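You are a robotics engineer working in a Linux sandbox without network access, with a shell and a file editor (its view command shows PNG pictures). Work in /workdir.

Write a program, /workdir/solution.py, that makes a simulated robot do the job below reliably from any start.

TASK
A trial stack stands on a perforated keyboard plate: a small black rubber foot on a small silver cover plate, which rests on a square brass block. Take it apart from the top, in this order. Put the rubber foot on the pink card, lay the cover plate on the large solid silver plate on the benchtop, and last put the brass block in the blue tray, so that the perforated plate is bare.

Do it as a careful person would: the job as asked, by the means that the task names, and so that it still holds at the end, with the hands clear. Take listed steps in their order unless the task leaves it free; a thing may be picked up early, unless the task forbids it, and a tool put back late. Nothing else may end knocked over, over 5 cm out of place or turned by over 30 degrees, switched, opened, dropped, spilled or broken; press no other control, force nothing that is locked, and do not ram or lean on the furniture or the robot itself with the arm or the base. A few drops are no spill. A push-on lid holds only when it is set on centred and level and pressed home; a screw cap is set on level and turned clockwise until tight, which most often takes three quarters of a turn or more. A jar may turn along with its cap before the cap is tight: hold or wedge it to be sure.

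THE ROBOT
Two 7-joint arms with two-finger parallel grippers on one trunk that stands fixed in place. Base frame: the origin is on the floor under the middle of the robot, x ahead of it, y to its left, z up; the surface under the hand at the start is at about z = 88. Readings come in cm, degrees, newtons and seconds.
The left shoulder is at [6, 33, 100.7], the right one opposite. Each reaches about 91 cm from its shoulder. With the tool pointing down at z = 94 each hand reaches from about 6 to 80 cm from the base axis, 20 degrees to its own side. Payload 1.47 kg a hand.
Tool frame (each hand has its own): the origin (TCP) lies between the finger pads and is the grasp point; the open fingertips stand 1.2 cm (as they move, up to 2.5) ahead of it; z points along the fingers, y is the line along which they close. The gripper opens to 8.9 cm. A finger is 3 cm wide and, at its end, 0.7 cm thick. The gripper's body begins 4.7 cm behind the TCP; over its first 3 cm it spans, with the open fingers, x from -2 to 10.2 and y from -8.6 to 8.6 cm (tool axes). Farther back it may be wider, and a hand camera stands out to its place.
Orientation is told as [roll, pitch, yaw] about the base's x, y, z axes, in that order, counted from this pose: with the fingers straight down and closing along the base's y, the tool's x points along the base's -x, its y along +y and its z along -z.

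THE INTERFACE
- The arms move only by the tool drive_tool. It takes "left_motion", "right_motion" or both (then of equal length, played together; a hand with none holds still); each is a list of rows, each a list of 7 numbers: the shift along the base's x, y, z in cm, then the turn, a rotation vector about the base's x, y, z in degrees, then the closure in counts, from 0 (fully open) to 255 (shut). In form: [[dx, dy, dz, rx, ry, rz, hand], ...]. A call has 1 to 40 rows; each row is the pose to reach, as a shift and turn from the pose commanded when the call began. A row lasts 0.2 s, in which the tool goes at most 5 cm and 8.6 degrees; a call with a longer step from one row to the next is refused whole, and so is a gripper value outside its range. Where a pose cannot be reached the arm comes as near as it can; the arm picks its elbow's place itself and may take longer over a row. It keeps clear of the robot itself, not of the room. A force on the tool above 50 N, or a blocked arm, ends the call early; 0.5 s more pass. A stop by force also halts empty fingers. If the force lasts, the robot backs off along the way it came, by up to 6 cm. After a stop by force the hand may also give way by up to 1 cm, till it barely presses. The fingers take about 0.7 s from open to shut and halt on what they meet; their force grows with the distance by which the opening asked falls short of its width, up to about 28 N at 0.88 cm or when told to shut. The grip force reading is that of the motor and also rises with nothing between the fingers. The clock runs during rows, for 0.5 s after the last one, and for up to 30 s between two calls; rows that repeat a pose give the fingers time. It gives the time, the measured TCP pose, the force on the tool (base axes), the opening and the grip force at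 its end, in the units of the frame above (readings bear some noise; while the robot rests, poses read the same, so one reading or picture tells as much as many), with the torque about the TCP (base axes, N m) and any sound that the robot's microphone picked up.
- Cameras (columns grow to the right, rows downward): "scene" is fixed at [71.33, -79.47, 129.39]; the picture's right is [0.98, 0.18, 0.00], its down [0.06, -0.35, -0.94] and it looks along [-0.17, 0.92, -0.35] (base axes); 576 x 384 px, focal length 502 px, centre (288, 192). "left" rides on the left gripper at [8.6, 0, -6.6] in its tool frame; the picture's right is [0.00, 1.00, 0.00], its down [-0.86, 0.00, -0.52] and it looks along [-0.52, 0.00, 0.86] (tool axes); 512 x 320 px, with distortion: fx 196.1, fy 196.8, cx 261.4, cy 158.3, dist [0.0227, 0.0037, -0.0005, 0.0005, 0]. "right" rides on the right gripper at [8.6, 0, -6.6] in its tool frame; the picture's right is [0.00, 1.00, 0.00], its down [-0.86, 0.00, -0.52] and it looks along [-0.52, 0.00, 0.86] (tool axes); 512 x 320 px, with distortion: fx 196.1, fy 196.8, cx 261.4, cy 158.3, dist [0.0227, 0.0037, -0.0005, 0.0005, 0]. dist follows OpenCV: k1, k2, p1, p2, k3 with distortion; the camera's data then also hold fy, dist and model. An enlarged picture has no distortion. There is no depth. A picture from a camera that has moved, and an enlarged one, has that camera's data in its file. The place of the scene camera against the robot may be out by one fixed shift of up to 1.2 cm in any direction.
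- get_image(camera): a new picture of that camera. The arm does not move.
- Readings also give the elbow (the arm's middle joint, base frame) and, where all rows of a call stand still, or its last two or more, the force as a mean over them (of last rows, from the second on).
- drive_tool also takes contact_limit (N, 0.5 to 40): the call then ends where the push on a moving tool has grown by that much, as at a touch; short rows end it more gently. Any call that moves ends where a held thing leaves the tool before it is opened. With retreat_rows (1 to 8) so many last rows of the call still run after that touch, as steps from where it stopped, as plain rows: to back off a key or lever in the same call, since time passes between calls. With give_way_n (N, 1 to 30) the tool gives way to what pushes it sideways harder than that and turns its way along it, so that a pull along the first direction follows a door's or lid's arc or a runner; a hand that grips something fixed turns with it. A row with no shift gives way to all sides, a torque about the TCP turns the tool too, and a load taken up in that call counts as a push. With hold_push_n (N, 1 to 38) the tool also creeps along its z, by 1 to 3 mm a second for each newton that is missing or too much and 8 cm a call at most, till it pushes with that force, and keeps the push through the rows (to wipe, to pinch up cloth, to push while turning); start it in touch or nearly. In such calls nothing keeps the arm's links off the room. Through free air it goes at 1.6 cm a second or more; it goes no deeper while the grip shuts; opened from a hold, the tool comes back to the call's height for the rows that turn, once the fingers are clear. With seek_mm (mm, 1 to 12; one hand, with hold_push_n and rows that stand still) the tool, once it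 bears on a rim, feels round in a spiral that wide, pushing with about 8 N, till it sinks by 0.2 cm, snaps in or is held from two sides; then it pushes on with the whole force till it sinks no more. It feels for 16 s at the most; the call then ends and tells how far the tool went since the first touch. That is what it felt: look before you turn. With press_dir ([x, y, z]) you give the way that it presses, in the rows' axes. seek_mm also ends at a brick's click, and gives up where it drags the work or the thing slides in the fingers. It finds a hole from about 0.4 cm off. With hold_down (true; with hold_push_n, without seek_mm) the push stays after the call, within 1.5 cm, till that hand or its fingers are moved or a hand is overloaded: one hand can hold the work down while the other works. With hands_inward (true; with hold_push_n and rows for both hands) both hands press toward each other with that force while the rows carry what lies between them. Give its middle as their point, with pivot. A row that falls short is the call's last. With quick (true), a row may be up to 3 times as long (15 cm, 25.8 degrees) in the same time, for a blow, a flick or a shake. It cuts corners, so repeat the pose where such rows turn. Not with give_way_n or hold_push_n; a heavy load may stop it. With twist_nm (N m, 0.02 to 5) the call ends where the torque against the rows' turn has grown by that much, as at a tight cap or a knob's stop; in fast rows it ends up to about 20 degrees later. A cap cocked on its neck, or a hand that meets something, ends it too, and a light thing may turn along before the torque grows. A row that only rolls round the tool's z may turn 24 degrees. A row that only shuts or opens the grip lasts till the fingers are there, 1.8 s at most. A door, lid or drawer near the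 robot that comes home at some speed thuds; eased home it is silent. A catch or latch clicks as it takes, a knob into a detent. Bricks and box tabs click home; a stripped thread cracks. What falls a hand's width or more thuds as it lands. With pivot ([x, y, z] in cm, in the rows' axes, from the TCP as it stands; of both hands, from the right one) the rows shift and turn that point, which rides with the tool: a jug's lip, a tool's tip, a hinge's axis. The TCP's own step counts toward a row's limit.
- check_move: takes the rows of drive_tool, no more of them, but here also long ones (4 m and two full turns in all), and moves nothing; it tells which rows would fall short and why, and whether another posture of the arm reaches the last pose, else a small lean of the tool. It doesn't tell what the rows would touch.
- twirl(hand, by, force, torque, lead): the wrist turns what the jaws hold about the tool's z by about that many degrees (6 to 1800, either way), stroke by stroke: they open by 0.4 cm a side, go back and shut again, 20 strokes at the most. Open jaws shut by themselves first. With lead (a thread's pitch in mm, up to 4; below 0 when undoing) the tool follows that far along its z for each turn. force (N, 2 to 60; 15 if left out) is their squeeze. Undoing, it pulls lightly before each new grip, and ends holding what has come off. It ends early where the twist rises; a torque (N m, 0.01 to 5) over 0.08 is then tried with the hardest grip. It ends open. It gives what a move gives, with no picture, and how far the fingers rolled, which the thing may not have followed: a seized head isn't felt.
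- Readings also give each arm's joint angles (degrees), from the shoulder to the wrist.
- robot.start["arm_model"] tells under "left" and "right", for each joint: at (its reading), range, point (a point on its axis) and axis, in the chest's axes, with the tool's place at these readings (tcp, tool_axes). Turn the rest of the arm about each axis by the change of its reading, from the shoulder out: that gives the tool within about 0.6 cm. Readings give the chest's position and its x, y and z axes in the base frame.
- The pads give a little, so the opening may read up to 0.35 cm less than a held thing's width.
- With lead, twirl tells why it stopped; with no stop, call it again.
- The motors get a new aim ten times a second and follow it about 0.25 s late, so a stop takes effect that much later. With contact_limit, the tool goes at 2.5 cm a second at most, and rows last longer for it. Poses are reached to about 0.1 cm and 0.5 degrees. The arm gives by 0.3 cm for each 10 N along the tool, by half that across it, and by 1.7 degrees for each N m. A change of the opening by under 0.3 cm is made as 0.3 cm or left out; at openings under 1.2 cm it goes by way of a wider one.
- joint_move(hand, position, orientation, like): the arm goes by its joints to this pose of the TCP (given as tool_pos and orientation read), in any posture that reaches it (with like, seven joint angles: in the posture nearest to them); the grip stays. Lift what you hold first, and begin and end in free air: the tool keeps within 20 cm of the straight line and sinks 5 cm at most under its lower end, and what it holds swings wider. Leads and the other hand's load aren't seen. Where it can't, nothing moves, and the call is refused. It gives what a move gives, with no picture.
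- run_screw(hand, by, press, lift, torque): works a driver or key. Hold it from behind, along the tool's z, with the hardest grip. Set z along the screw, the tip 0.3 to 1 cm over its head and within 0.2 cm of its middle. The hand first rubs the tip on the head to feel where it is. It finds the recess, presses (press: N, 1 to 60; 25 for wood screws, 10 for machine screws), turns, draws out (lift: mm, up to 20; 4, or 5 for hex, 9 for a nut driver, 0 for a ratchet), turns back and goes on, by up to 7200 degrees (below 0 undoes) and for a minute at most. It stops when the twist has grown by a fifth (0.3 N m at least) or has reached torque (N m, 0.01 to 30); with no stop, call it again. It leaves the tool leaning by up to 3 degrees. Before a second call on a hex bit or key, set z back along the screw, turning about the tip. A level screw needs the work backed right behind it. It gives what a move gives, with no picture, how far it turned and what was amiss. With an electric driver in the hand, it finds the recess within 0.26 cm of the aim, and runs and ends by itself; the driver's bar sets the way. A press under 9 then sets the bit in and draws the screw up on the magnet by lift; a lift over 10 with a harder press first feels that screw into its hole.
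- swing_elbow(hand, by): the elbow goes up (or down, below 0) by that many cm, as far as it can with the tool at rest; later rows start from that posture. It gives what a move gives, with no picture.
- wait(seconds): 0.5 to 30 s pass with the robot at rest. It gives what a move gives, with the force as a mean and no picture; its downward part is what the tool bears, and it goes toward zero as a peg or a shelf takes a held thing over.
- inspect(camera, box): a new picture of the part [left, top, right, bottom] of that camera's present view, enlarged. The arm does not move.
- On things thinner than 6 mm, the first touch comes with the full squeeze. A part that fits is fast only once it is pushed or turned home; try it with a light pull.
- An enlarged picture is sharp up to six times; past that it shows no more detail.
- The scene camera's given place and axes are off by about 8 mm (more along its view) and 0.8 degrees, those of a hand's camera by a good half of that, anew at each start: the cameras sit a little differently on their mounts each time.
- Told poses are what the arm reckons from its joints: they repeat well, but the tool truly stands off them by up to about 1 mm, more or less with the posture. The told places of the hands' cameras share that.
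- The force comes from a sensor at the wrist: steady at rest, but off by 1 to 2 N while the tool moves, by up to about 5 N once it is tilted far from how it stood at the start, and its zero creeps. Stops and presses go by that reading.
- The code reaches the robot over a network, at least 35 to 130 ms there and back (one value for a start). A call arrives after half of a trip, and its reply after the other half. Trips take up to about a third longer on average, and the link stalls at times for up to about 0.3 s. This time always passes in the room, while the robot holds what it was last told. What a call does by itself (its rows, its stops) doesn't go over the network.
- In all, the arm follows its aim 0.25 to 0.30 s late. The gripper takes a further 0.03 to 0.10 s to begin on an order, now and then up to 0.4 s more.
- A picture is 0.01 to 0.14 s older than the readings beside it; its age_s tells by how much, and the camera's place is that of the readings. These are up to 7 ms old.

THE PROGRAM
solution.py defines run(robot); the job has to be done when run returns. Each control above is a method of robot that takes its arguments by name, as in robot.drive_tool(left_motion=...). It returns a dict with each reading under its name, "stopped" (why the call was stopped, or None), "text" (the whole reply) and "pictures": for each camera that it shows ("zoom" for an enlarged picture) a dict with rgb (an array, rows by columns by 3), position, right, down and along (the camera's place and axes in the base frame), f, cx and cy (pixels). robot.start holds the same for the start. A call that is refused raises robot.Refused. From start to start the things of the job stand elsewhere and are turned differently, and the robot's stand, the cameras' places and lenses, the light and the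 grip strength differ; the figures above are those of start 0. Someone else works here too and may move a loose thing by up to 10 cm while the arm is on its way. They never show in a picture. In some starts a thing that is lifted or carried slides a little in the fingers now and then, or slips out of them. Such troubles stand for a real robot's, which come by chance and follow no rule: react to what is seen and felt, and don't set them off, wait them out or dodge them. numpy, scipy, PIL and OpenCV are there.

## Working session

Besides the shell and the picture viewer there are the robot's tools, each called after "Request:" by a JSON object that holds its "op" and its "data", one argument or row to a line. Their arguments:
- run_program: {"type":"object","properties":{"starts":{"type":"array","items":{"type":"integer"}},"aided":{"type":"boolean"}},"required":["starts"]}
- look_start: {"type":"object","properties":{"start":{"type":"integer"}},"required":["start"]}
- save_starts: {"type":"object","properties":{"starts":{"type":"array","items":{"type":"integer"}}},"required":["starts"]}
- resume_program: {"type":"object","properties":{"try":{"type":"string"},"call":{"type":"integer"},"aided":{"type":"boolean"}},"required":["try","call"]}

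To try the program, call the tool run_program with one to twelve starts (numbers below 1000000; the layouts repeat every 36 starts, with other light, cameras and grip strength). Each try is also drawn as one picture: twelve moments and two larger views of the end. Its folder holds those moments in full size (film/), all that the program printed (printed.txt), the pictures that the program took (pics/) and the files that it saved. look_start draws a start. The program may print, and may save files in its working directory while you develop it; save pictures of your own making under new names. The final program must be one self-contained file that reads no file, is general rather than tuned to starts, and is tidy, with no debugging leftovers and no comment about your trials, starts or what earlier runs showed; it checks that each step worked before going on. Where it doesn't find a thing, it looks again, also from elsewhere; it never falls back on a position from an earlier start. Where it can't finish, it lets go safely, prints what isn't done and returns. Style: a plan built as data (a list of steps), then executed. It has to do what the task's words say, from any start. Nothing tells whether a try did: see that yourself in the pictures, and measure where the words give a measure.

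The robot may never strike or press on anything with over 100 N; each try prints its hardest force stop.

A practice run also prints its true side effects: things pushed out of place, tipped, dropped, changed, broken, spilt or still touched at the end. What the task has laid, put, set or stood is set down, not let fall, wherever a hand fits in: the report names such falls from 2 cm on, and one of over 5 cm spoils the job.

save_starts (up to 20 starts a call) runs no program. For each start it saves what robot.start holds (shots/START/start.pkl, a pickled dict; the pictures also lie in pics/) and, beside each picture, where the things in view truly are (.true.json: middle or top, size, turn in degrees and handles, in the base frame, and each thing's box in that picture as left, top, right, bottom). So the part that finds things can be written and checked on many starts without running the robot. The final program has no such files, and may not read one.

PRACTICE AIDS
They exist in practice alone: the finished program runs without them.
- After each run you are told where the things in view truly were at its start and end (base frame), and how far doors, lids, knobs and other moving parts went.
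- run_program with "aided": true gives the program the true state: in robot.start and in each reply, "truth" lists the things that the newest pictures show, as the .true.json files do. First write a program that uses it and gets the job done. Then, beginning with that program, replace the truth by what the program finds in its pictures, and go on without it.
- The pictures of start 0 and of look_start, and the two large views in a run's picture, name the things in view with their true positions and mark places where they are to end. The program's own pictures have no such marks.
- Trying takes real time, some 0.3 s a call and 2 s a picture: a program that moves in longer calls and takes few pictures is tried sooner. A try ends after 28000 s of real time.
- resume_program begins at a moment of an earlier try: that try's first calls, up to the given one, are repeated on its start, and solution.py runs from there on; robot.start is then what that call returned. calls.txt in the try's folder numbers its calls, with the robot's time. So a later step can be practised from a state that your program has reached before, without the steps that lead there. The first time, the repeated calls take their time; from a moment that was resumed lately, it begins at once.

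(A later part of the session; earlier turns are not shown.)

Request:
{"op": "run_program", "data": {
  "starts": [2,5,13,4,20],
  "aided": true
}}

```text
start 2: the program ran to its end; ended at 416 s after 249 calls; force stops 0; side effects: spare foot tipped; picture: runs/019_start2/film.png
truly, at the start (base frame, cm): rubber foot middle [76.5, 14.4, 90.4], turned -90.0 degrees; index card middle [58.5, 18.0, 88.0], turned -90.0 degrees; arrow key cover plate middle [76.5, 14.3, 89.9], turned -90.0 degrees; short base plate middle [85.7, -3.6, 88.1], turned -91.0 degrees; brass case foot middle [76.5, 14.2, 89.0], turned -90.0 degrees; finished parts tray top [49.8, -3.5, 88.3], turned -18.0 degrees; finished parts tray middle [49.8, -3.5, 89.0], turned -18.0 degrees; red test key middle [70.0, -28.6, 91.5], slid to -0.0 (shut 0.0, open 0.4)
truly, at the end (base frame, cm): rubber foot middle [60.6, 13.3, 89.0], turned -163.0 degrees; index card middle [60.6, 13.5, 88.0], turned -90.0 degrees; arrow key cover plate middle [76.5, 14.2, 89.9], turned -90.0 degrees; short base plate middle [85.7, -3.6, 88.1], turned -91.0 degrees; brass case foot middle [76.5, 14.2, 89.0], turned -90.0 degrees; finished parts tray top [49.8, -3.5, 88.3], turned -18.0 degrees; number-pad switch plate middle [85.0, 14.4, 88.1], turned -89.0 degrees; finished parts tray middle [49.8, -3.5, 89.0], turned -18.0 degrees; divider strip middle [80.0, 29.3, 88.1], turned -91.0 degrees; five-light frame plate middle [81.4, 49.0, 88.2], turned -91.0 degrees
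truly, parts that move: red test key slides from 0 (shut) to 4 (open) mm: -0 at the start, -0 to -0 on the way, -0 at the end; blue test key slides from 0 (shut) to 4 (open) mm: -0 at the start, -0 to -0 on the way, -0 at the end; green test key slides from 0 (shut) to 4 (open) mm: -0 at the start, -0 to -0 on the way, -0 at the end; yellow test key slides from 0 (shut) to 4 (open) mm: -0 at the start, -0 to -0 on the way, -0 at the end; key tester switch turns from 9 (shut) to -9 (open) degrees: 9 at the start, 9 to 9 on the way, 9 at the end
180 -> 95 turns 2 grasps 0 ['0.0434', '0.0454', 'None', 'None', 'None', 'None'] [59.2 16.3 88.2]
180 -> 95 turns 1 grasps 0 ['0.0432', 'None', 'None', 'None', 'None', 'None', 'None'] [59.8 15.2 88.2]
180 -> 95 turns 2 grasps 1 ['0.0470', '0.0421', '0.0401', 'None', 'None', 'None', 'None', 'None', 'None'] [60.6 13.5 88.2]
grasps 2 short 6 lost 0 slid 0 turns 5 none 0

start 5: the program ran to its end; ended at 399 s after 262 calls; force stops 0; side effects: spare foot tipped; picture: runs/019_start5/film.png
truly, at the start (base frame, cm): rubber foot middle [71.5, -0.6, 90.4], turned -90.0 degrees; index card middle [53.5, 3.0, 88.0], turned -90.0 degrees; arrow key cover plate middle [71.5, -0.7, 89.9], turned -90.0 degrees; short base plate middle [80.7, -18.6, 88.1], turned -91.0 degrees; brass case foot middle [71.5, -0.8, 89.0], turned -90.0 degrees; finished parts tray top [51.0, -36.6, 88.3], turned -14.0 degrees; finished parts tray middle [51.0, -36.6, 89.0], turned -14.0 degrees
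truly, at the end (base frame, cm): rubber foot middle [54.5, -0.6, 89.0], turned 62.0 degrees; index card middle [54.1, -0.9, 88.0], turned -90.0 degrees; arrow key cover plate middle [71.6, -0.7, 89.8], turned -92.0 degrees; short base plate middle [80.7, -18.6, 88.1], turned -91.0 degrees; brass case foot middle [71.5, -0.8, 89.0], turned -90.0 degrees; finished parts tray top [51.0, -36.6, 88.3], turned -14.0 degrees; blue test key middle [65.0, -50.8, 91.5], slid to -0.0 (shut 0.0, open 0.4); green test key middle [65.0, -48.4, 91.5], slid to -0.0 (shut 0.0, open 0.4); red-stem key switch middle [64.7, -61.5, 89.2], turned -66.0 degrees; key tester switch middle [69.8, -52.4, 90.8], turned to 9.0 degrees (shut 9.0, open -9.0); yellow test key middle [65.0, -46.0, 91.5], slid to -0.0 (shut 0.0, open 0.4); red-stem key switch middle [68.4, -61.2, 89.2], turned -91.0 degrees; brown-stem key switch middle [64.7, -64.8, 89.2], turned -96.0 degrees; key tester middle [68.0, -48.0, 89.4], turned -90.0 degrees; red test key middle [65.0, -43.6, 91.5], slid to -0.0 (shut 0.0, open 0.4); switch tray middle [66.5, -65.0, 88.9], turned -88.0 degrees
truly, parts that move: yellow test key slides from 0 (shut) to 4 (open) mm: -0 at the start, -0 to -0 on the way, -0 at the end; green test key slides from 0 (shut) to 4 (open) mm: -0 at the start, -0 to -0 on the way, -0 at the end; red test key slides from 0 (shut) to 4 (open) mm: -0 at the start, -0 to -0 on the way, -0 at the end; blue test key slides from 0 (shut) to 4 (open) mm: -0 at the start, -0 to -0 on the way, -0 at the end; key tester switch turns from 9 (shut) to -9 (open) degrees: 9 at the start, 9 to 9 on the way, 9 at the end
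180 -> 95 turns 5 grasps 2 ['0.0402', '0.0411', '0.0418', '0.0438', '0.0436', '0.0454', '0.0439', 'None', 'None', 'None', 'None', 'None', 'None'] [54.2 -1.  88. ]
trouble the rubber foot was not found
grasps 3 short 0 lost 0 slid 0 turns 5 none 7

start 13: the program ran to its end; ended at 418 s after 255 calls; force stops 0; side effects: spare foot tipped; job card was pushed out of place; picture: runs/019_start13/film.png
truly, at the start (base frame, cm): rubber foot middle [61.5, 14.4, 90.4], turned -90.0 degrees; index card middle [43.5, 18.0, 88.0], turned -90.0 degrees; arrow key cover plate middle [61.5, 14.3, 89.9], turned -90.0 degrees; short base plate middle [70.7, -3.6, 88.1], turned -91.0 degrees; brass case foot middle [61.5, 14.2, 89.0], turned -90.0 degrees; finished parts tray top [30.5, 13.1, 88.3], turned -146.0 degrees; finished parts tray middle [30.5, 13.1, 89.0], turned -146.0 degrees; red test key middle [55.0, -28.6, 91.5], slid to -0.0 (shut 0.0, open 0.4); yellow test key middle [55.0, -31.0, 91.5], slid to -0.0 (shut 0.0, open 0.4); green test key middle [55.0, -33.4, 91.5], slid to -0.0 (shut 0.0, open 0.4); blue test key middle [55.0, -35.8, 91.5], slid to -0.0 (shut 0.0, open 0.4); key tester middle [58.0, -33.0, 89.4], turned -90.0 degrees; number-pad switch plate middle [70.0, 14.4, 88.1], turned -89.0 degrees; divider strip middle [65.0, 29.3, 88.1], turned -91.0 degrees
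truly, at the end (base frame, cm): rubber foot middle [45.4, 13.5, 89.0], turned -163.0 degrees; index card middle [45.5, 12.2, 88.0], turned -90.0 degrees; arrow key cover plate middle [61.9, 14.3, 89.8], turned -91.0 degrees; short base plate middle [70.7, -3.6, 88.1], turned -91.0 degrees; brass case foot middle [61.5, 14.2, 89.0], turned -90.0 degrees; finished parts tray top [30.5, 13.1, 88.3], turned -146.0 degrees; keycap middle [70.3, -51.0, 88.8], turned -72.0 degrees; keycap tray middle [68.5, -51.0, 88.9], turned -93.0 degrees; keycap middle [66.8, -51.2, 88.8], turned -105.0 degrees; keycap middle [70.2, -47.4, 88.8], turned -101.0 degrees; keycap middle [70.2, -54.8, 88.8], turned -73.0 degrees; keycap middle [66.7, -54.8, 88.8], turned -90.0 degrees; keycap middle [66.7, -47.1, 88.8], turned -82.0 degrees; circuit board middle [78.0, -48.0, 88.6], turned -95.0 degrees; circuit board middle [78.5, -59.0, 88.6], turned -85.0 degrees; blue-stem key switch middle [58.5, -53.7, 89.2], turned -69.0 degrees
truly, parts that move: red test key slides from 0 (shut) to 4 (open) mm: -0 at the start, -0 to -0 on the way, -0 at the end; yellow test key slides from 0 (shut) to 4 (open) mm: -0 at the start, -0 to -0 on the way, -0 at the end; green test key slides from 0 (shut) to 4 (open) mm: -0 at the start, -0 to -0 on the way, -0 at the end; blue test key slides from 0 (shut) to 4 (open) mm: -0 at the start, -0 to -0 on the way, -0 at the end; key tester switch turns from 9 (shut) to -9 (open) degrees: 9 at the start, 9 to 9 on the way, 9 at the end
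trouble the rubber foot was not found
grasps 3 short 7 lost 0 slid 0 turns 7 none 5

start 4: the program ran to its end; ended at 427 s after 277 calls; force stops 0; side effects: spare foot tipped; picture: runs/019_start4/film.png
truly, at the start (base frame, cm): rubber foot middle [71.5, 4.4, 90.4], turned -90.0 degrees; index card middle [53.5, 8.0, 88.0], turned -90.0 degrees; arrow key cover plate middle [71.5, 4.3, 89.9], turned -90.0 degrees; short base plate middle [80.7, -13.6, 88.1], turned -91.0 degrees; brass case foot middle [71.5, 4.2, 89.0], turned -90.0 degrees; finished parts tray top [56.8, -6.0, 88.3], turned 163.0 degrees; finished parts tray middle [56.8, -6.0, 89.0], turned 163.0 degrees
truly, at the end (base frame, cm): rubber foot middle [55.5, 3.4, 89.0], turned -166.0 degrees; index card middle [54.6, 5.2, 88.0], turned -91.0 degrees; arrow key cover plate middle [72.0, 4.3, 89.8], turned -90.0 degrees; short base plate middle [80.7, -13.6, 88.1], turned -91.0 degrees; brass case foot middle [71.5, 4.2, 89.0], turned -90.0 degrees; finished parts tray top [57.2, -7.5, 88.3], turned 171.0 degrees; finished parts tray middle [57.2, -7.5, 89.0], turned 171.0 degrees; number-pad switch plate middle [80.0, 4.4, 88.1], turned -89.0 degrees; divider strip middle [75.0, 19.3, 88.1], turned -91.0 degrees; red test key middle [65.0, -38.6, 91.5], slid to -0.0 (shut 0.0, open 0.4); blue test key middle [65.0, -45.8, 91.5], slid to -0.0 (shut 0.0, open 0.4); yellow test key middle [65.0, -41.0, 91.5], slid to -0.0 (shut 0.0, open 0.4); green test key middle [65.0, -43.4, 91.5], slid to -0.0 (shut 0.0, open 0.4); red-stem key switch middle [64.7, -56.5, 89.2], turned -66.0 degrees; brown-stem key switch middle [64.7, -59.8, 89.2], turned -96.0 degrees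; key tester middle [68.0, -43.0, 89.4], turned -90.0 degrees
truly, parts that move: blue test key slides from 0 (shut) to 4 (open) mm: -0 at the start, -0 to -0 on the way, -0 at the end; green test key slides from 0 (shut) to 4 (open) mm: -0 at the start, -0 to -0 on the way, -0 at the end; yellow test key slides from 0 (shut) to 4 (open) mm: -0 at the start, -0 to -0 on the way, -0 at the end; red test key slides from 0 (shut) to 4 (open) mm: -0 at the start, -0 to -0 on the way, -0 at the end; key tester switch turns from 9 (shut) to -9 (open) degrees: 9 at the start, 9 to 9 on the way, 9 at the end
180 -> 95 turns 2 grasps 1 ['0.0456', '0.0466', '0.0474', 'None', 'None', 'None', 'None', 'None', 'None'] [54.1  6.2 88. ]
0 -> 0 turns 0 grasps 0 ['-0.051'] [54.2  6.3 88. ]
180 -> 95 turns 1 grasps 0 ['0.0458', 'None', 'None', 'None', 'None', 'None', 'None'] [54.5  5.2 88. ]
grasps 2 short 0 lost 0 slid 0 turns 3 none 8

start 20: the program ran to its end; ended at 232 s after 144 calls; force stops 0; side effects: spare foot tipped; picture: runs/019_start20/film.png
truly, at the start (base frame, cm): rubber foot middle [66.5, 19.4, 90.4], turned -90.0 degrees; index card middle [48.5, 23.0, 88.0], turned -90.0 degrees; arrow key cover plate middle [66.5, 19.3, 89.9], turned -90.0 degrees; short base plate middle [75.7, 1.4, 88.1], turned -91.0 degrees; brass case foot middle [66.5, 19.2, 89.0], turned -90.0 degrees; finished parts tray top [41.2, -9.6, 88.3], turned -132.0 degrees; finished parts tray middle [41.2, -9.6, 89.0], turned -132.0 degrees; red test key middle [60.0, -23.6, 91.5], slid to -0.0 (shut 0.0, open 0.4); yellow test key middle [60.0, -26.0, 91.5], slid to -0.0 (shut 0.0, open 0.4); green test key middle [60.0, -28.4, 91.5], slid to -0.0 (shut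 0.0, open 0.4); blue test key middle [60.0, -30.8, 91.5], slid to -0.0 (shut 0.0, open 0.4); key tester middle [63.0, -28.0, 89.4], turned -90.0 degrees; key tester switch middle [64.8, -32.4, 90.8], turned to 9.0 degrees (shut 9.0, open -9.0)
truly, at the end (base frame, cm): rubber foot middle [49.3, 22.0, 89.0], turned -151.0 degrees; index card middle [49.3, 22.2, 88.0], turned -90.0 degrees; arrow key cover plate middle [66.6, 19.3, 89.8], turned -90.0 degrees; short base plate middle [75.7, 1.4, 88.1], turned -91.0 degrees; brass case foot middle [66.5, 19.2, 89.0], turned -90.0 degrees; finished parts tray top [41.2, -9.6, 88.3], turned -132.0 degrees; yellow test key middle [60.0, -26.0, 91.5], slid to -0.0 (shut 0.0, open 0.4); green test key middle [60.0, -28.4, 91.5], slid to -0.0 (shut 0.0, open 0.4); red test key middle [60.0, -23.6, 91.5], slid to -0.0 (shut 0.0, open 0.4); blue test key middle [60.0, -30.8, 91.5], slid to -0.0 (shut 0.0, open 0.4); key tester middle [63.0, -28.0, 89.4], turned -90.0 degrees; key tester switch middle [64.8, -32.4, 90.8], turned to 9.0 degrees (shut 9.0, open -9.0); red-stem key switch middle [59.7, -41.5, 89.2], turned -66.0 degrees; red-stem key switch middle [63.5, -41.2, 89.2], turned -91.0 degrees; brown-stem key switch middle [59.7, -44.8, 89.2], turned -96.0 degrees; switch tray middle [61.5, -45.0, 88.9], turned -88.0 degrees
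truly, parts that move: red test key slides from 0 (shut) to 4 (open) mm: -0 at the start, -0 to -0 on the way, -0 at the end; yellow test key slides from 0 (shut) to 4 (open) mm: -0 at the start, -0 to -0 on the way, -0 at the end; green test key slides from 0 (shut) to 4 (open) mm: -0 at the start, -0 to -0 on the way, -0 at the end; blue test key slides from 0 (shut) to 4 (open) mm: -0 at the start, -0 to -0 on the way, -0 at the end; key tester switch turns from 9 (shut) to -9 (open) degrees: 9 at the start, 9 to 9 on the way, 9 at the end
trouble the rubber foot was not found
grasps 2 short 0 lost 0 slid 0 turns 1 none 7
```

```bash
cd /workdir && for s in 5 13; do grep -A10 "TURN" runs/019_start$s/log.txt | cut -c1-135 | head -24; done; grep -h SHORT runs/019_start{2,13}/log.txt | cut -c1-330 | head -4;  grep -A14 "TURN" runs/019_start20/log.txt | cut -c1-135; grep -h "FIND rubber" runs/019_start{2,20,4}/log.txt | cut -c1-120
```

```text
 TURN
    l 140.9 13 [52.94, 4.29, 95.63] [-77.3  58.2   0.2] F [0.7, 0.3, 1.6] gap 2.97 0.0  
    l 141.8 1 [53.05, 4.17, 92.09] [-77.7  58.   -0.1] F [0.5, 0.2, 1.3] gap 2.97 0.0  
    l 144.0 7 [53.0, 4.24, 90.73] [-77.6  58.   -0.1] F [0.9, 0.2, 2.0] gap 2.97 0.1 T 
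    l 145.2 1 [52.98, 4.23, 90.75] [-77.1  58.   -0.1] F [0.6, 0.3, 2.1] gap 1.92 7.3  
    l 146.4 2 [52.95, 4.21, 91.92] [-77.1  58.   -0.1] F [0.7, 0.5, 1.2] gap 1.92 6.1  
    l 149.3 11 [53.44, 2.01, 92.13] [-77.7  -0.1  -0. ] F [0.3, 0.0, 0.1] gap 1.92 6.5  
    l 151.2 6 [53.5, 1.89, 91.36] [-77.7  -0.1  -0. ] F [0.0, 0.1, 0.7] gap 1.92 7.0 T stopped in row 6 (left hand): the force on the t
    l 155.9 20 [53.95, 0.35, 91.11] [-77.6  -0.1   0.1] F [0.5, 0.6, 4.0] gap 1.92 5.9 T 
    l 157.1 1 [53.85, 0.32, 90.87] [-77.6  -0.1  -0.1] F [0.3, 0.0, 0.0] gap 2.97 0.0  
    l 158.9 5 [53.85, 0.34, 94.89] [-77.6  -0.1  -0.1] F [0.4, -0.1, 0.0] gap 2.97 0.0  
--
 TURN
    l 169.8 13 [53.05, 4.53, 95.78] [-77.   58.1  -0.2] F [0.5, 0.4, 1.2] gap 2.97 0.0  
    l 170.8 1 [53.1, 4.57, 92.11] [-76.9  58.1  -0.3] F [0.6, 0.5, 1.6] gap 2.97 0.1  
    l 172.9 7 [53.1, 4.54, 90.63] [-76.9  58.1  -0.3] F [1.0, 0.5, 1.6] gap 2.97 0.0 T 
    l 174.1 1 [53.1, 4.55, 90.65] [-77.7  58.    0.6] F [0.9, 0.5, 1.8] gap 1.92 6.0  
    l 175.3 2 [53.06, 4.55, 91.89] [-77.6  58.    0.6] F [0.6, 0.7, 1.6] gap 1.92 5.8  
    l 178.3 11 [53.61, 2.34, 92.05] [-76.9  -0.3  -0.3] F [0.5, 0.3, -0.1] gap 1.92 6.1  
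    l 180.2 6 [53.56, 2.29, 91.31] [-77.4   0.2  -0.2] F [0.1, -0.2, 0.5] gap 1.92 6.4 T stopped in row 6 (left hand): the force on the
    l 184.9 20 [54.02, 0.59, 90.96] [-77.2   0.2   0. ] F [-0.2, 0.8, 4.8] gap 1.92 5.6 T 
    l 186.5 1 [54.02, 0.6, 90.95] [-77.2   0.2  -0.1] F [0.1, -0.1, 0.1] gap 2.97 0.2  
    l 188.3 5 [53.96, 0.63, 94.71] [-77.3   0.2  -0.1] F [0.1, 0.1, 0.0] gap 2.97 0.0  
--
 TURN
    l 150.8 13 [43.11, 19.15, 95.74] [-66.8  58.1  -0.1] F [0.0, 0.0, 0.2] gap 2.97 0.1  
    l 151.9 1 [43.1, 19.09, 92.2] [-67.   58.    0.2] F [0.2, 0.0, 0.5] gap 2.97 0.0  
    l 154.2 7 [43.02, 19.14, 90.66] [-67.   58.    0.1] F [0.1, -0.1, 0.4] gap 2.97 0.1 T 
    l 155.6 1 [43.1, 19.17, 90.68] [-67.5  58.    0.2] F [0.3, -0.1, 0.3] gap 1.92 9.8  
    l 156.9 2 [43.06, 19.13, 91.79] [-67.5  58.    0.2] F [-0.3, 0.0, 0.1] gap 1.89 10.0  
    l 160.0 11 [44.02, 17.07, 92.2] [-66.8  -0.1   0.1] F [-0.6, 0.2, -0.3] gap 1.92 10.2  
    l 161.9 6 [44.02, 17.05, 91.3] [-66.8  -0.    0. ] F [-0.3, 0.3, 0.5] gap 1.92 10.4 T stopped in row 6 (left hand): the force on th
    l 166.8 20 [44.69, 15.46, 91.3] [-66.8  -0.1   0.2] F [-0.6, 1.7, 4.1] gap 1.89 10.4 T 
    l 168.5 1 [44.69, 15.44, 91.3] [-66.9  -0.    0.1] F [-0.5, 0.1, 0.0] gap 3.05 0.0  
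    l 170.4 5 [44.64, 15.47, 95.1] [-66.9  -0.    0.1] F [-0.5, 0.5, 0.1] gap 3.05 0.2  
--
 TURN
    l 182.4 13 [43.4, 18.46, 95.6] [-67.5  58.1  -0.3] F [0.3, 0.5, 0.3] gap 2.97 0.0  
    l 183.5 1 [43.4, 18.36, 92.22] [-68.1  58.2   0.3] F [0.2, -0.3, 0.5] gap 2.97 0.1  
    l 186.0 8 [43.39, 18.44, 90.7] [-67.9  57.7   0.2] F [-0.5, 0.6, 0.5] gap 2.97 0.1 T 
    l 187.3 1 [43.4, 18.45, 90.7] [-67.9  57.7   0.2] F [-0.4, 0.6, 0.7] gap 1.92 7.9  
    l 188.6 2 [43.47, 18.48, 91.85] [-67.9  57.6   0.3] F [-0.6, 0.4, 0.5] gap 1.92 8.2  
    l 191.2 11 [43.9, 16.85, 92.21] [-67.6  12.4  -0.3] F [-0.3, 0.1, -0.3] gap 1.92 8.2  
   !!! SHORT [44.27 16.31 92.15] ap: 8.88|right_gripper_force: 0.0|right_joint angles: [17.5, -44.5, -28.9, 121.8, -23.1, 88.5, 17.7]|r
    l 192.3 7 [43.88, 16.98, 92.08] [-67.5  12.3  -0.3] F [-0.2, -0.1, 0.2] gap 1.92 7.8 T 
   !!! SHORT [44.27 16.31 90.95] gap: 8.88|right_gripper_force: 0.0|right_joint angles: [17.5, -44.5, -28.9, 121.8, -23.1, 88.5, 17.7]|
    l 194.4 20 [43.95, 16.56, 91.36] [-67.4  12.7  -0.7] F [-0.4, 2.3, 5.2] gap 1.92 8.1 T 
--
   !!! SHORT [60.87 17.7  92.31] 8.33]|right hand out of reach, approached as far as the arm can: row 11 (row 11: the arm is stretched; short by 0.3 cm and 6.0 degrees)|right joints allow a turn about the tool's z of: [200.0, -150.0]|chest position: [0.01, -0.0, 100.7]|chest axes: [[1.0, 0.0, 0.0], [0.0, 1.0, 0.0], [0.0, 0.0, 1.
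   !!! SHORT [60.87 17.7  90.81]  108.4]|right hand out of reach, approached as far as the arm can: row 2 (row 2: the arm is stretched; short by 0.5 cm and 6.0 degrees)|right joints allow a turn about the tool's z of: [200.0, -150.0]|chest position: [0.01, -0.0, 100.7]|chest axes: [[1.0, 0.0, 0.0], [0.0, 1.0, 0.0], [0.0, 0.0, 1.
   !!! SHORT [60.32 16.54 96.17] 107.39]|right hand out of reach, approached as far as the arm can: row 2 (row 2: the arm is stretched; short by 0.8 cm and 0.0 degrees)|right joints allow a turn about the tool's z of: [200.0, -150.0]|chest position: [0.01, -0.0, 100.7]|chest axes: [[1.0, 0.0, 0.0], [0.0, 1.0, 0.0], [0.0, 0.0, 1.
   !!! SHORT [60.59 17.39 92.31] 08.3]|right hand out of reach, approached as far as the arm can: row 11 (row 11: the arm is stretched; short by 0.3 cm and 5.0 degrees)|right joints allow a turn about the tool's z of: [200.0, -150.0]|chest position: [0.01, -0.0, 100.7]|chest axes: [[1.0, 0.0, 0.0], [0.0, 1.0, 0.0], [0.0, 0.0, 1.
 TURN
    l 150.0 13 [47.96, 24.24, 95.71] [-58.5  58.    0.8] F [0.9, -0.8, -0.5] gap 2.96 0.0  
    l 151.1 1 [47.82, 24.28, 92.1] [-58.1  58.1  -0.4] F [0.7, -0.4, -0.5] gap 2.96 0.1  
    l 153.3 7 [47.95, 24.19, 90.66] [-58.4  58.1   0.5] F [0.7, -0.2, -0.3] gap 2.96 0.0 T 
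    l 154.6 1 [47.94, 24.2, 90.67] [-58.4  58.1   0.5] F [0.8, -0.2, -0.2] gap 1.92 8.2  
    l 155.8 2 [47.94, 24.22, 91.86] [-58.4  58.1   0.6] F [0.8, -0.4, -0.2] gap 1.92 8.0  
    l 158.9 11 [49.18, 22.4, 92.16] [-57.8   0.2  -0.3] F [0.4, -0.1, 0.2] gap 1.92 7.8  
    l 160.8 6 [49.15, 22.39, 91.26] [-57.8  -0.3   0.2] F [0.5, -0.4, 0.2] gap 1.92 8.0 T stopped in row 6 (left hand): the force on th
    l 165.7 20 [50.06, 20.91, 91.02] [-57.9  -0.4   0.2] F [0.5, 0.6, 3.3] gap 1.92 6.9 T 
    l 166.9 1 [50.02, 20.9, 90.87] [-58.4  -0.4   0.2] F [0.6, -0.3, 0.6] gap 3.04 0.1  
    l 168.8 5 [50.08, 20.91, 94.94] [-58.4  -0.3   0.3] F [0.8, -0.7, 0.4] gap 3.04 0.2  
    l 172.1 12 [40.93, 18.88, 97.99] [-7.3 33.2 -0.5] F [1.5, -0.7, 0.3] gap 8.88 0.0  
    l 173.7 3 [42.43, 29.28, 97.98] [-8.2 32.8 -0. ] F [1.0, -0.5, 0.2] gap 8.88 0.1  
  FIND rubber foot 2 None [0.66, 0.14, 0.14] [0.81, 0.31, 0.73]
    l 175.7 4 [40.41, 33.49, 112.29] [-7.7 33.1  0.1] F [1.1, -0.7, 0.1] gap 8.88 0.1  
  FIND rubber foot 2 [76.42 14.2  90.47] yaw -0.0 tilt 0.0 [0.76, 0.42, 0.37] [1.0, 0.62, 0.5]
  FIND rubber foot 1 [76.42 14.3  90.47] yaw 0.0 tilt 0.0 [0.68, 0.41, 0.39] [0.96, 0.58, 0.75]
  FIND rubber foot 2 [58.64 17.84 88.68] yaw 0.0 tilt 0.0 [0.88, 0.26, 0.19] [1.0, 0.5, 0.25]
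  FIND rubber foot 2 [59.47 16.91 89.13] yaw 0.0 tilt 0.0 [0.92, 0.27, 0.19] [1.0, 0.73, 0.23]
  FIND rubber foot 2 [59.36 17.23 89.12] yaw -0.0 tilt 0.0 [0.93, 0.31, 0.21] [1.0, 0.55, 0.67]
  FIND rubber foot 2 [60.1  15.89 89.48] yaw 0.0 tilt 0.0 [0.63, 0.2, 0.17] [0.9, 0.62, 0.7]
  FIND rubber foot 2 [59.02 17.06 89.03] yaw -0.0 tilt 0.0 [0.87, 0.24, 0.19] [1.0, 0.6, 0.44]
  FIND rubber foot 2 [59.83 15.59 89.51] yaw -0.0 tilt 0.0 [0.65, 0.22, 0.16] [0.85, 0.62, 0.43]
  FIND rubber foot 2 [58.52 17.08 89.05] yaw 0.0 tilt 0.0 [0.9, 0.21, 0.16] [1.0, 0.31, 0.45]
  FIND rubber foot 2 [58.55 17.03 89.1 ] yaw 0.0 tilt 0.0 [0.93, 0.26, 0.14] [1.0, 0.63, 0.49]
  FIND rubber foot 1 [58.59 17.03 89.1 ] yaw -0.0 tilt 0.0 [0.79, 0.36, 0.2] [1.0, 0.67, 0.0]
  FIND rubber foot 2 [60.08 14.54 89.13] yaw 0.0 tilt 0.0 [0.93, 0.29, 0.21] [1.0, 0.31, 0.44]
  FIND rubber foot 2 [60.63 13.16 89.52] yaw 0.0 tilt 0.0 [0.67, 0.3, 0.2] [0.94, 0.53, 0.5]
  FIND rubber foot 2 [66.47 19.3  90.51] yaw -0.0 tilt 0.0 [0.82, 0.43, 0.35] [0.98, 0.67, 0.52]
  FIND rubber foot 1 [66.53 19.45 90.51] yaw 0.0 tilt 0.0 [0.65, 0.46, 0.42] [0.96, 0.75, 0.62]
  FIND rubber foot 2 [48.68 22.98 88.67] yaw 0.0 tilt 0.0 [0.91, 0.2, 0.14] [1.0, 0.27, 0.53]
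  FIND rubber foot 2 [49.78 22.01 89.03] yaw -0.0 tilt 0.0 [0.93, 0.2, 0.19] [1.0, 0.51, 0.29]
  FIND rubber foot 1 [49.76 22.03 89.03] yaw 0.0 tilt 0.0 [0.9, 0.27, 0.23] [1.0, 0.5, 0.38]
  FIND rubber foot 2 [48.65 23.1  89.04] yaw 0.0 tilt 0.0 [0.94, 0.2, 0.15] [1.0, 0.23, 0.56]
  FIND rubber foot 2 None [0.66, 0.14, 0.14] [0.81, 0.31, 0.73]
  FIND rubber foot 2 None [0.68, 0.14, 0.14] [0.71, 0.67, 0.56]
  FIND rubber foot 2 None [0.3, 0.29, 0.28] [0.17, 0.3, 0.5]
  FIND rubber foot 2 None [0.4, 0.35, 0.32] [0.71, 0.56, 0.58]
  FIND rubber foot 2 None [0.69, 0.2, 0.15] [0.65, 0.58, 0.73]
  FIND rubber foot 2 None [0.6, 0.58, 0.37] [0.44, 0.44, 0.62]
  FIND rubber foot 2 None [0.46, 0.4, 0.38] [0.56, 0.62, 0.54]
  FIND rubber foot 2 [71.43  4.28 90.51] yaw -0.0 tilt 0.0 [0.8, 0.49, 0.36] [0.98, 0.75, 0.85]
  FIND rubber foot 1 [71.49  4.29 90.51] yaw 0.0 tilt 0.0 [0.67, 0.54, 0.38] [0.96, 0.73, 0.71]
  FIND rubber foot 2 [53.65  7.89 88.62] yaw 0.0 tilt 0.0 [0.88, 0.25, 0.22] [1.0, 0.5, 0.48]
  FIND rubber foot 2 [54.49  6.47 89.02] yaw 0.0 tilt 0.0 [0.92, 0.26, 0.22] [1.0, 0.33, 0.52]
  FIND rubber foot 1 [54.52  6.51 89.02] yaw 0.0 tilt 0.0 [0.89, 0.3, 0.23] [1.0, 0.58, 0.33]
  FIND rubber foot 2 [53.52  7.89 88.99] yaw -0.0 tilt 0.0 [0.93, 0.26, 0.23] [1.0, 0.46, 0.48]
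  FIND rubber foot 2 [53.54  7.99 89.  ] yaw 0.0 tilt 0.0 [0.93, 0.26, 0.25] [1.0, 0.48, 0.6]
  FIND rubber foot 2 None [0.66, 0.21, 0.21] [0.71, 0.46, 0.44]
  FIND rubber foot 2 None [0.66, 0.19, 0.17] [0.67, 0.52, 0.63]
  FIND rubber foot 2 None [0.39, 0.36, 0.34] [0.69, 0.54, 0.42]
  FIND rubber foot 2 None [0.46, 0.43, 0.39] [0.26, 0.52, 0.5]
  FIND rubber foot 2 [53.96  6.74 89.12] yaw -0.0 tilt 0.0 [0.73, 0.23, 0.2] [0.85, 0.46, 0.32]
  FIND rubber foot 2 [54.26  5.88 88.63] yaw 0.0 tilt 0.0 [0.89, 0.16, 0.16] [1.0, 0.42, 0.4]
  FIND rubber foot 2 [55.07  4.71 89.04] yaw -0.0 tilt 0.0 [0.92, 0.19, 0.19] [1.0, 0.4, 0.5]
  FIND rubber foot 2 None [0.65, 0.19, 0.19] [0.71, 0.5, 0.42]
  FIND rubber foot 2 None [0.66, 0.22, 0.19] [0.67, 0.54, 0.54]
  FIND rubber foot 2 None [0.34, 0.32, 0.3] [0.5, 0.48, 0.42]
  FIND rubber foot 2 None [0.38, 0.35, 0.33] [0.52, 0.48, 0.38]
  FIND rubber foot 2 [55.49  3.34 89.15] yaw 0.0 tilt 0.0 [0.71, 0.33, 0.21] [0.83, 0.67, 0.46]
```

```bash
cd /workdir && ls && cat build.sh && wc -l parts/*.py && cat parts/1_things.py parts/2_plan.py
```

```text
__pycache__
aided1.py
build.sh
clean.py
dev
kin.py
lib0.py
mont.py
parts
parts_bak1
pics
reach.py
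rect.py
runs
shots
solution.py
start0
tab.py
v
#!/bin/sh
cd /workdir; cat parts/[1-6]_*.py > clean.py
if [ "$1" = clean ]; then cp clean.py solution.py; else cat clean.py dev/hooks.py "$@" > solution.py; fi
python3 -m py_compile solution.py
  117 parts/1_things.py
   42 parts/2_plan.py
  245 parts/3_seeing.py
  150 parts/4_arm.py
  144 parts/5_grasp.py
  287 parts/6_job.py
  985 total
"""Take the trial stack apart from the top and put each of its pieces in its place.

The hand cameras are first calibrated on the grain of the bench. Each thing is then found by
fitting its known outline and colour to pictures from several places. Every step of PLAN is
repeated until a fresh look shows the piece at rest where it belongs.

Lengths are in cm, angles in degrees, forces in newtons, all in the base frame.
"""
import itertools
from dataclasses import dataclass

import cv2
import numpy as np
from scipy import fft
from scipy.ndimage import gaussian_filter1d, maximum_filter1d
from scipy.optimize import least_squares
from scipy.spatial.transform import Rotation

UP = np.array([0.0, 0.0, 1.0])
HANDS = ("left", "right")


class Trouble(Exception):
    """The job cannot go on."""


# ---------------------------------------------------------------- the things

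class Shape:
    """A flat thing: the outline of its top face, its openings, thickness and colour.

    colour     (red, blue, tolerance): log ratios to green, counted from the bench's own colour
    symmetry   the turn after which it looks the same
    tops       heights over the bench at which its top face is looked for
    certainty  the least quality (0 to 2) of a fit that counts as the thing
    wall       for a container, the thickness of its wall
    """

    RASTER = 20

    def __init__(self, name, outline, thickness, colour, symmetry, tops, certainty, openings=(), wall=0):
        self.name, self.thickness, self.colour = name, thickness, colour
        self.symmetry, self.tops, self.certainty, self.wall = symmetry, tops, certainty, wall
        self.outline = np.array(outline, float)
        self.radius = np.linalg.norm(self.outline, axis=1).max()
        rims = [self.outline] + [np.array(o, float)[::-1] for o in openings]
        points, normals = [], []
        for rim in rims:
            for a, b in zip(rim, np.roll(rim, -1, axis=0)):
                length = np.linalg.norm(b - a)
                count = max(1, round(length / 0.35))
                points += [[*(a + (b - a) * (i + 0.5) / count), 0] for i in range(count)]
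                normals += [[(b - a)[1] / length, (a - b)[0] / length, 0]] * count
        self.points, self.normals = np.array(points), np.array(normals)
        self.middle = int((self.radius + 4) * self.RASTER)
        solid = np.zeros((2 * self.middle + 1,) * 2, np.uint8)
        cv2.fillPoly(solid, [np.int32(np.round(r * self.RASTER + self.middle)) for r in rims], 1)
        inward, outward = (cv2.distanceTransform(m, cv2.DIST_L2, 5) for m in (solid, 1 - solid))
        self.depths = (inward - outward) / self.RASTER

    def depth(self, points):
        """How far points, given in the shape's own axes, lie inside it (negative outside)."""
        index = np.clip(np.round(points[..., :2] * self.RASTER).astype(int) + self.middle, 0, 2 * self.middle)
        return self.depths[index[..., 1], index[..., 0]]


def box(x0, x1, y0, y1):
    return [(x0, y0), (x1, y0), (x1, y1), (x0, y1)]


def disc(radius, step=15):
    return [(radius * np.cos(a), radius * np.sin(a)) for a in np.radians(range(0, 360, step))]


PINK, BLUE, BRASS = (0.02, 0.15, 0.08), (-0.38, 0.42, 0.25), (0.08, -0.52, 0.33)
SILVER, BLACK = (-0.14, 0.09, 0.085), None

FOOT = Shape("rubber foot", disc(0.98), 0.8, BLACK, symmetry=0, tops=(0.9, 2.6), certainty=1.5)
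FOOT_FLANK = 0.58       # the height of its conical side, under the domed top
COVER = Shape(
    "cover plate",
    [(-3.68, -6.77), (2.7, -6.77), (3.4, -6.48), (3.72, -5.8), (3.64, 5.75), (3.35, 6.48), (2.65, 6.77),
     (0.65, 6.77), (0.65, 6.2), (-1.27, 6.2), (-1.27, 6.77), (-3.0, 6.77), (-3.48, 6.55), (-3.68, 6.05)],
    0.3, SILVER, symmetry=360, tops=(0.4, 1.2, 2.0), certainty=1.0,
    openings=[box(-3.22, 2.62, -0.07, 5.77),
              [(-3.18, -5.75), (2.65, -5.75), (2.65, -3.73), (0.75, -3.7), (0.72, -1.85), (-1.26, -1.85),
               (-1.33, -3.73), (-3.18, -3.73)]])
BLOCK = Shape("brass block", box(-2, 2, -2, 2), 1.4, BRASS, symmetry=90, tops=(1.6, 2.6), certainty=1.3)
CARD = Shape("pink card", box(-3.8, 3.8, -6.35, 6.35), 0.0, PINK, symmetry=180, tops=(0.0,), certainty=1.3)
PLATE = Shape(
    "solid plate",
    [(-11.65, -8.25), (11.7, -8.4), (11.7, -3.25), (10.9, -3.25), (10.9, -1.4), (10.35, -1.4), (10.35, 0.55),
     (9.45, 0.55), (9.4, 5.2), (7.5, 5.2), (7.5, 7.6), (7.0, 8.2), (-9.6, 8.3), (-11.55, 6.4)],
    0.3, SILVER, symmetry=360, tops=(0.3,), certainty=1.15)
TRAY = Shape("blue tray", box(-6.5, 6.5, -5.5, 5.5), 2.0, BLUE, symmetry=180, tops=(2.0,), certainty=1.25, wall=0.5)


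@dataclass
class Pose:
    """A place and the axes there. For a thing, the place is the middle of its top face."""
    place: np.ndarray
    axes: np.ndarray

    def to_world(self, points):
        return points @ self.axes.T + self.place

    def to_own(self, points):
        return (points - self.place) @ self.axes

    def raised(self, height):
        return Pose(self.place + height * UP, self.axes)


def turn(vector):
    return Rotation.from_rotvec(vector, degrees=True).as_matrix()


# ---------------------------------------------------------------- the plan

@dataclass(frozen=True)
class Grip:
    """A way to hold a thing, in the thing's own axes."""
    spots: tuple        # points of the top face that may come between the pads, best first
    headings: tuple     # directions that the flat of the fingers may take
    width: float        # of the thing between the pads
    gaps: tuple         # the range of finger gaps that shows a good hold
    openings: tuple     # to come down with, best first
    level: float        # at which the pads bear, under the top face
    depth: float        # of the fingertips under the top face
    closed: float = 0.0 # the opening asked for while holding
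    penalty: float = 0.0


@dataclass(frozen=True)
class Step:
    thing: Shape
    goal: Shape
    grips: tuple
    headroom: float         # the least height over the bench at which the load is carried
    watched: bool = False   # for a long thing, whose end would catch if it swung between the pads


FOOT_BY_SIDES = Grip(spots=((0, 0),), headings=tuple(range(0, 360, 15)),
                     width=1.95, gaps=(1.72, 2.4), openings=(3.0, 2.5), level=0.65, depth=0.9, closed=1.6)
COVER_BY_EDGES = Grip(spots=((0, -0.8),), headings=(90, 270),
                      width=7.36, gaps=(6.8, 7.9), openings=(8.88,), level=0.15, depth=1.15)
COVER_BY_END_BAR = Grip(spots=((0.3, -6.26),), headings=(0, 180),
                        width=1.0, gaps=(0.6, 1.5), openings=(2.2,), level=0.15, depth=0.75, penalty=25)
BLOCK_BY_SIDES = Grip(spots=((0, 0), (1.2, 0), (-1.2, 0), (0, 1.2), (0, -1.2)), headings=(0, 90, 180, 270),
                      width=4.0, gaps=(3.5, 4.7), openings=(5.8, 4.8), level=0.85, depth=1.55)

PLAN = [
    Step(FOOT, CARD, (FOOT_BY_SIDES,), headroom=0.9),
    Step(COVER, PLATE, (COVER_BY_EDGES, COVER_BY_END_BAR), headroom=2.8, watched=True),
    Step(BLOCK, TRAY, (BLOCK_BY_SIDES,), headroom=3.5),
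]
ATTEMPTS = 14
```

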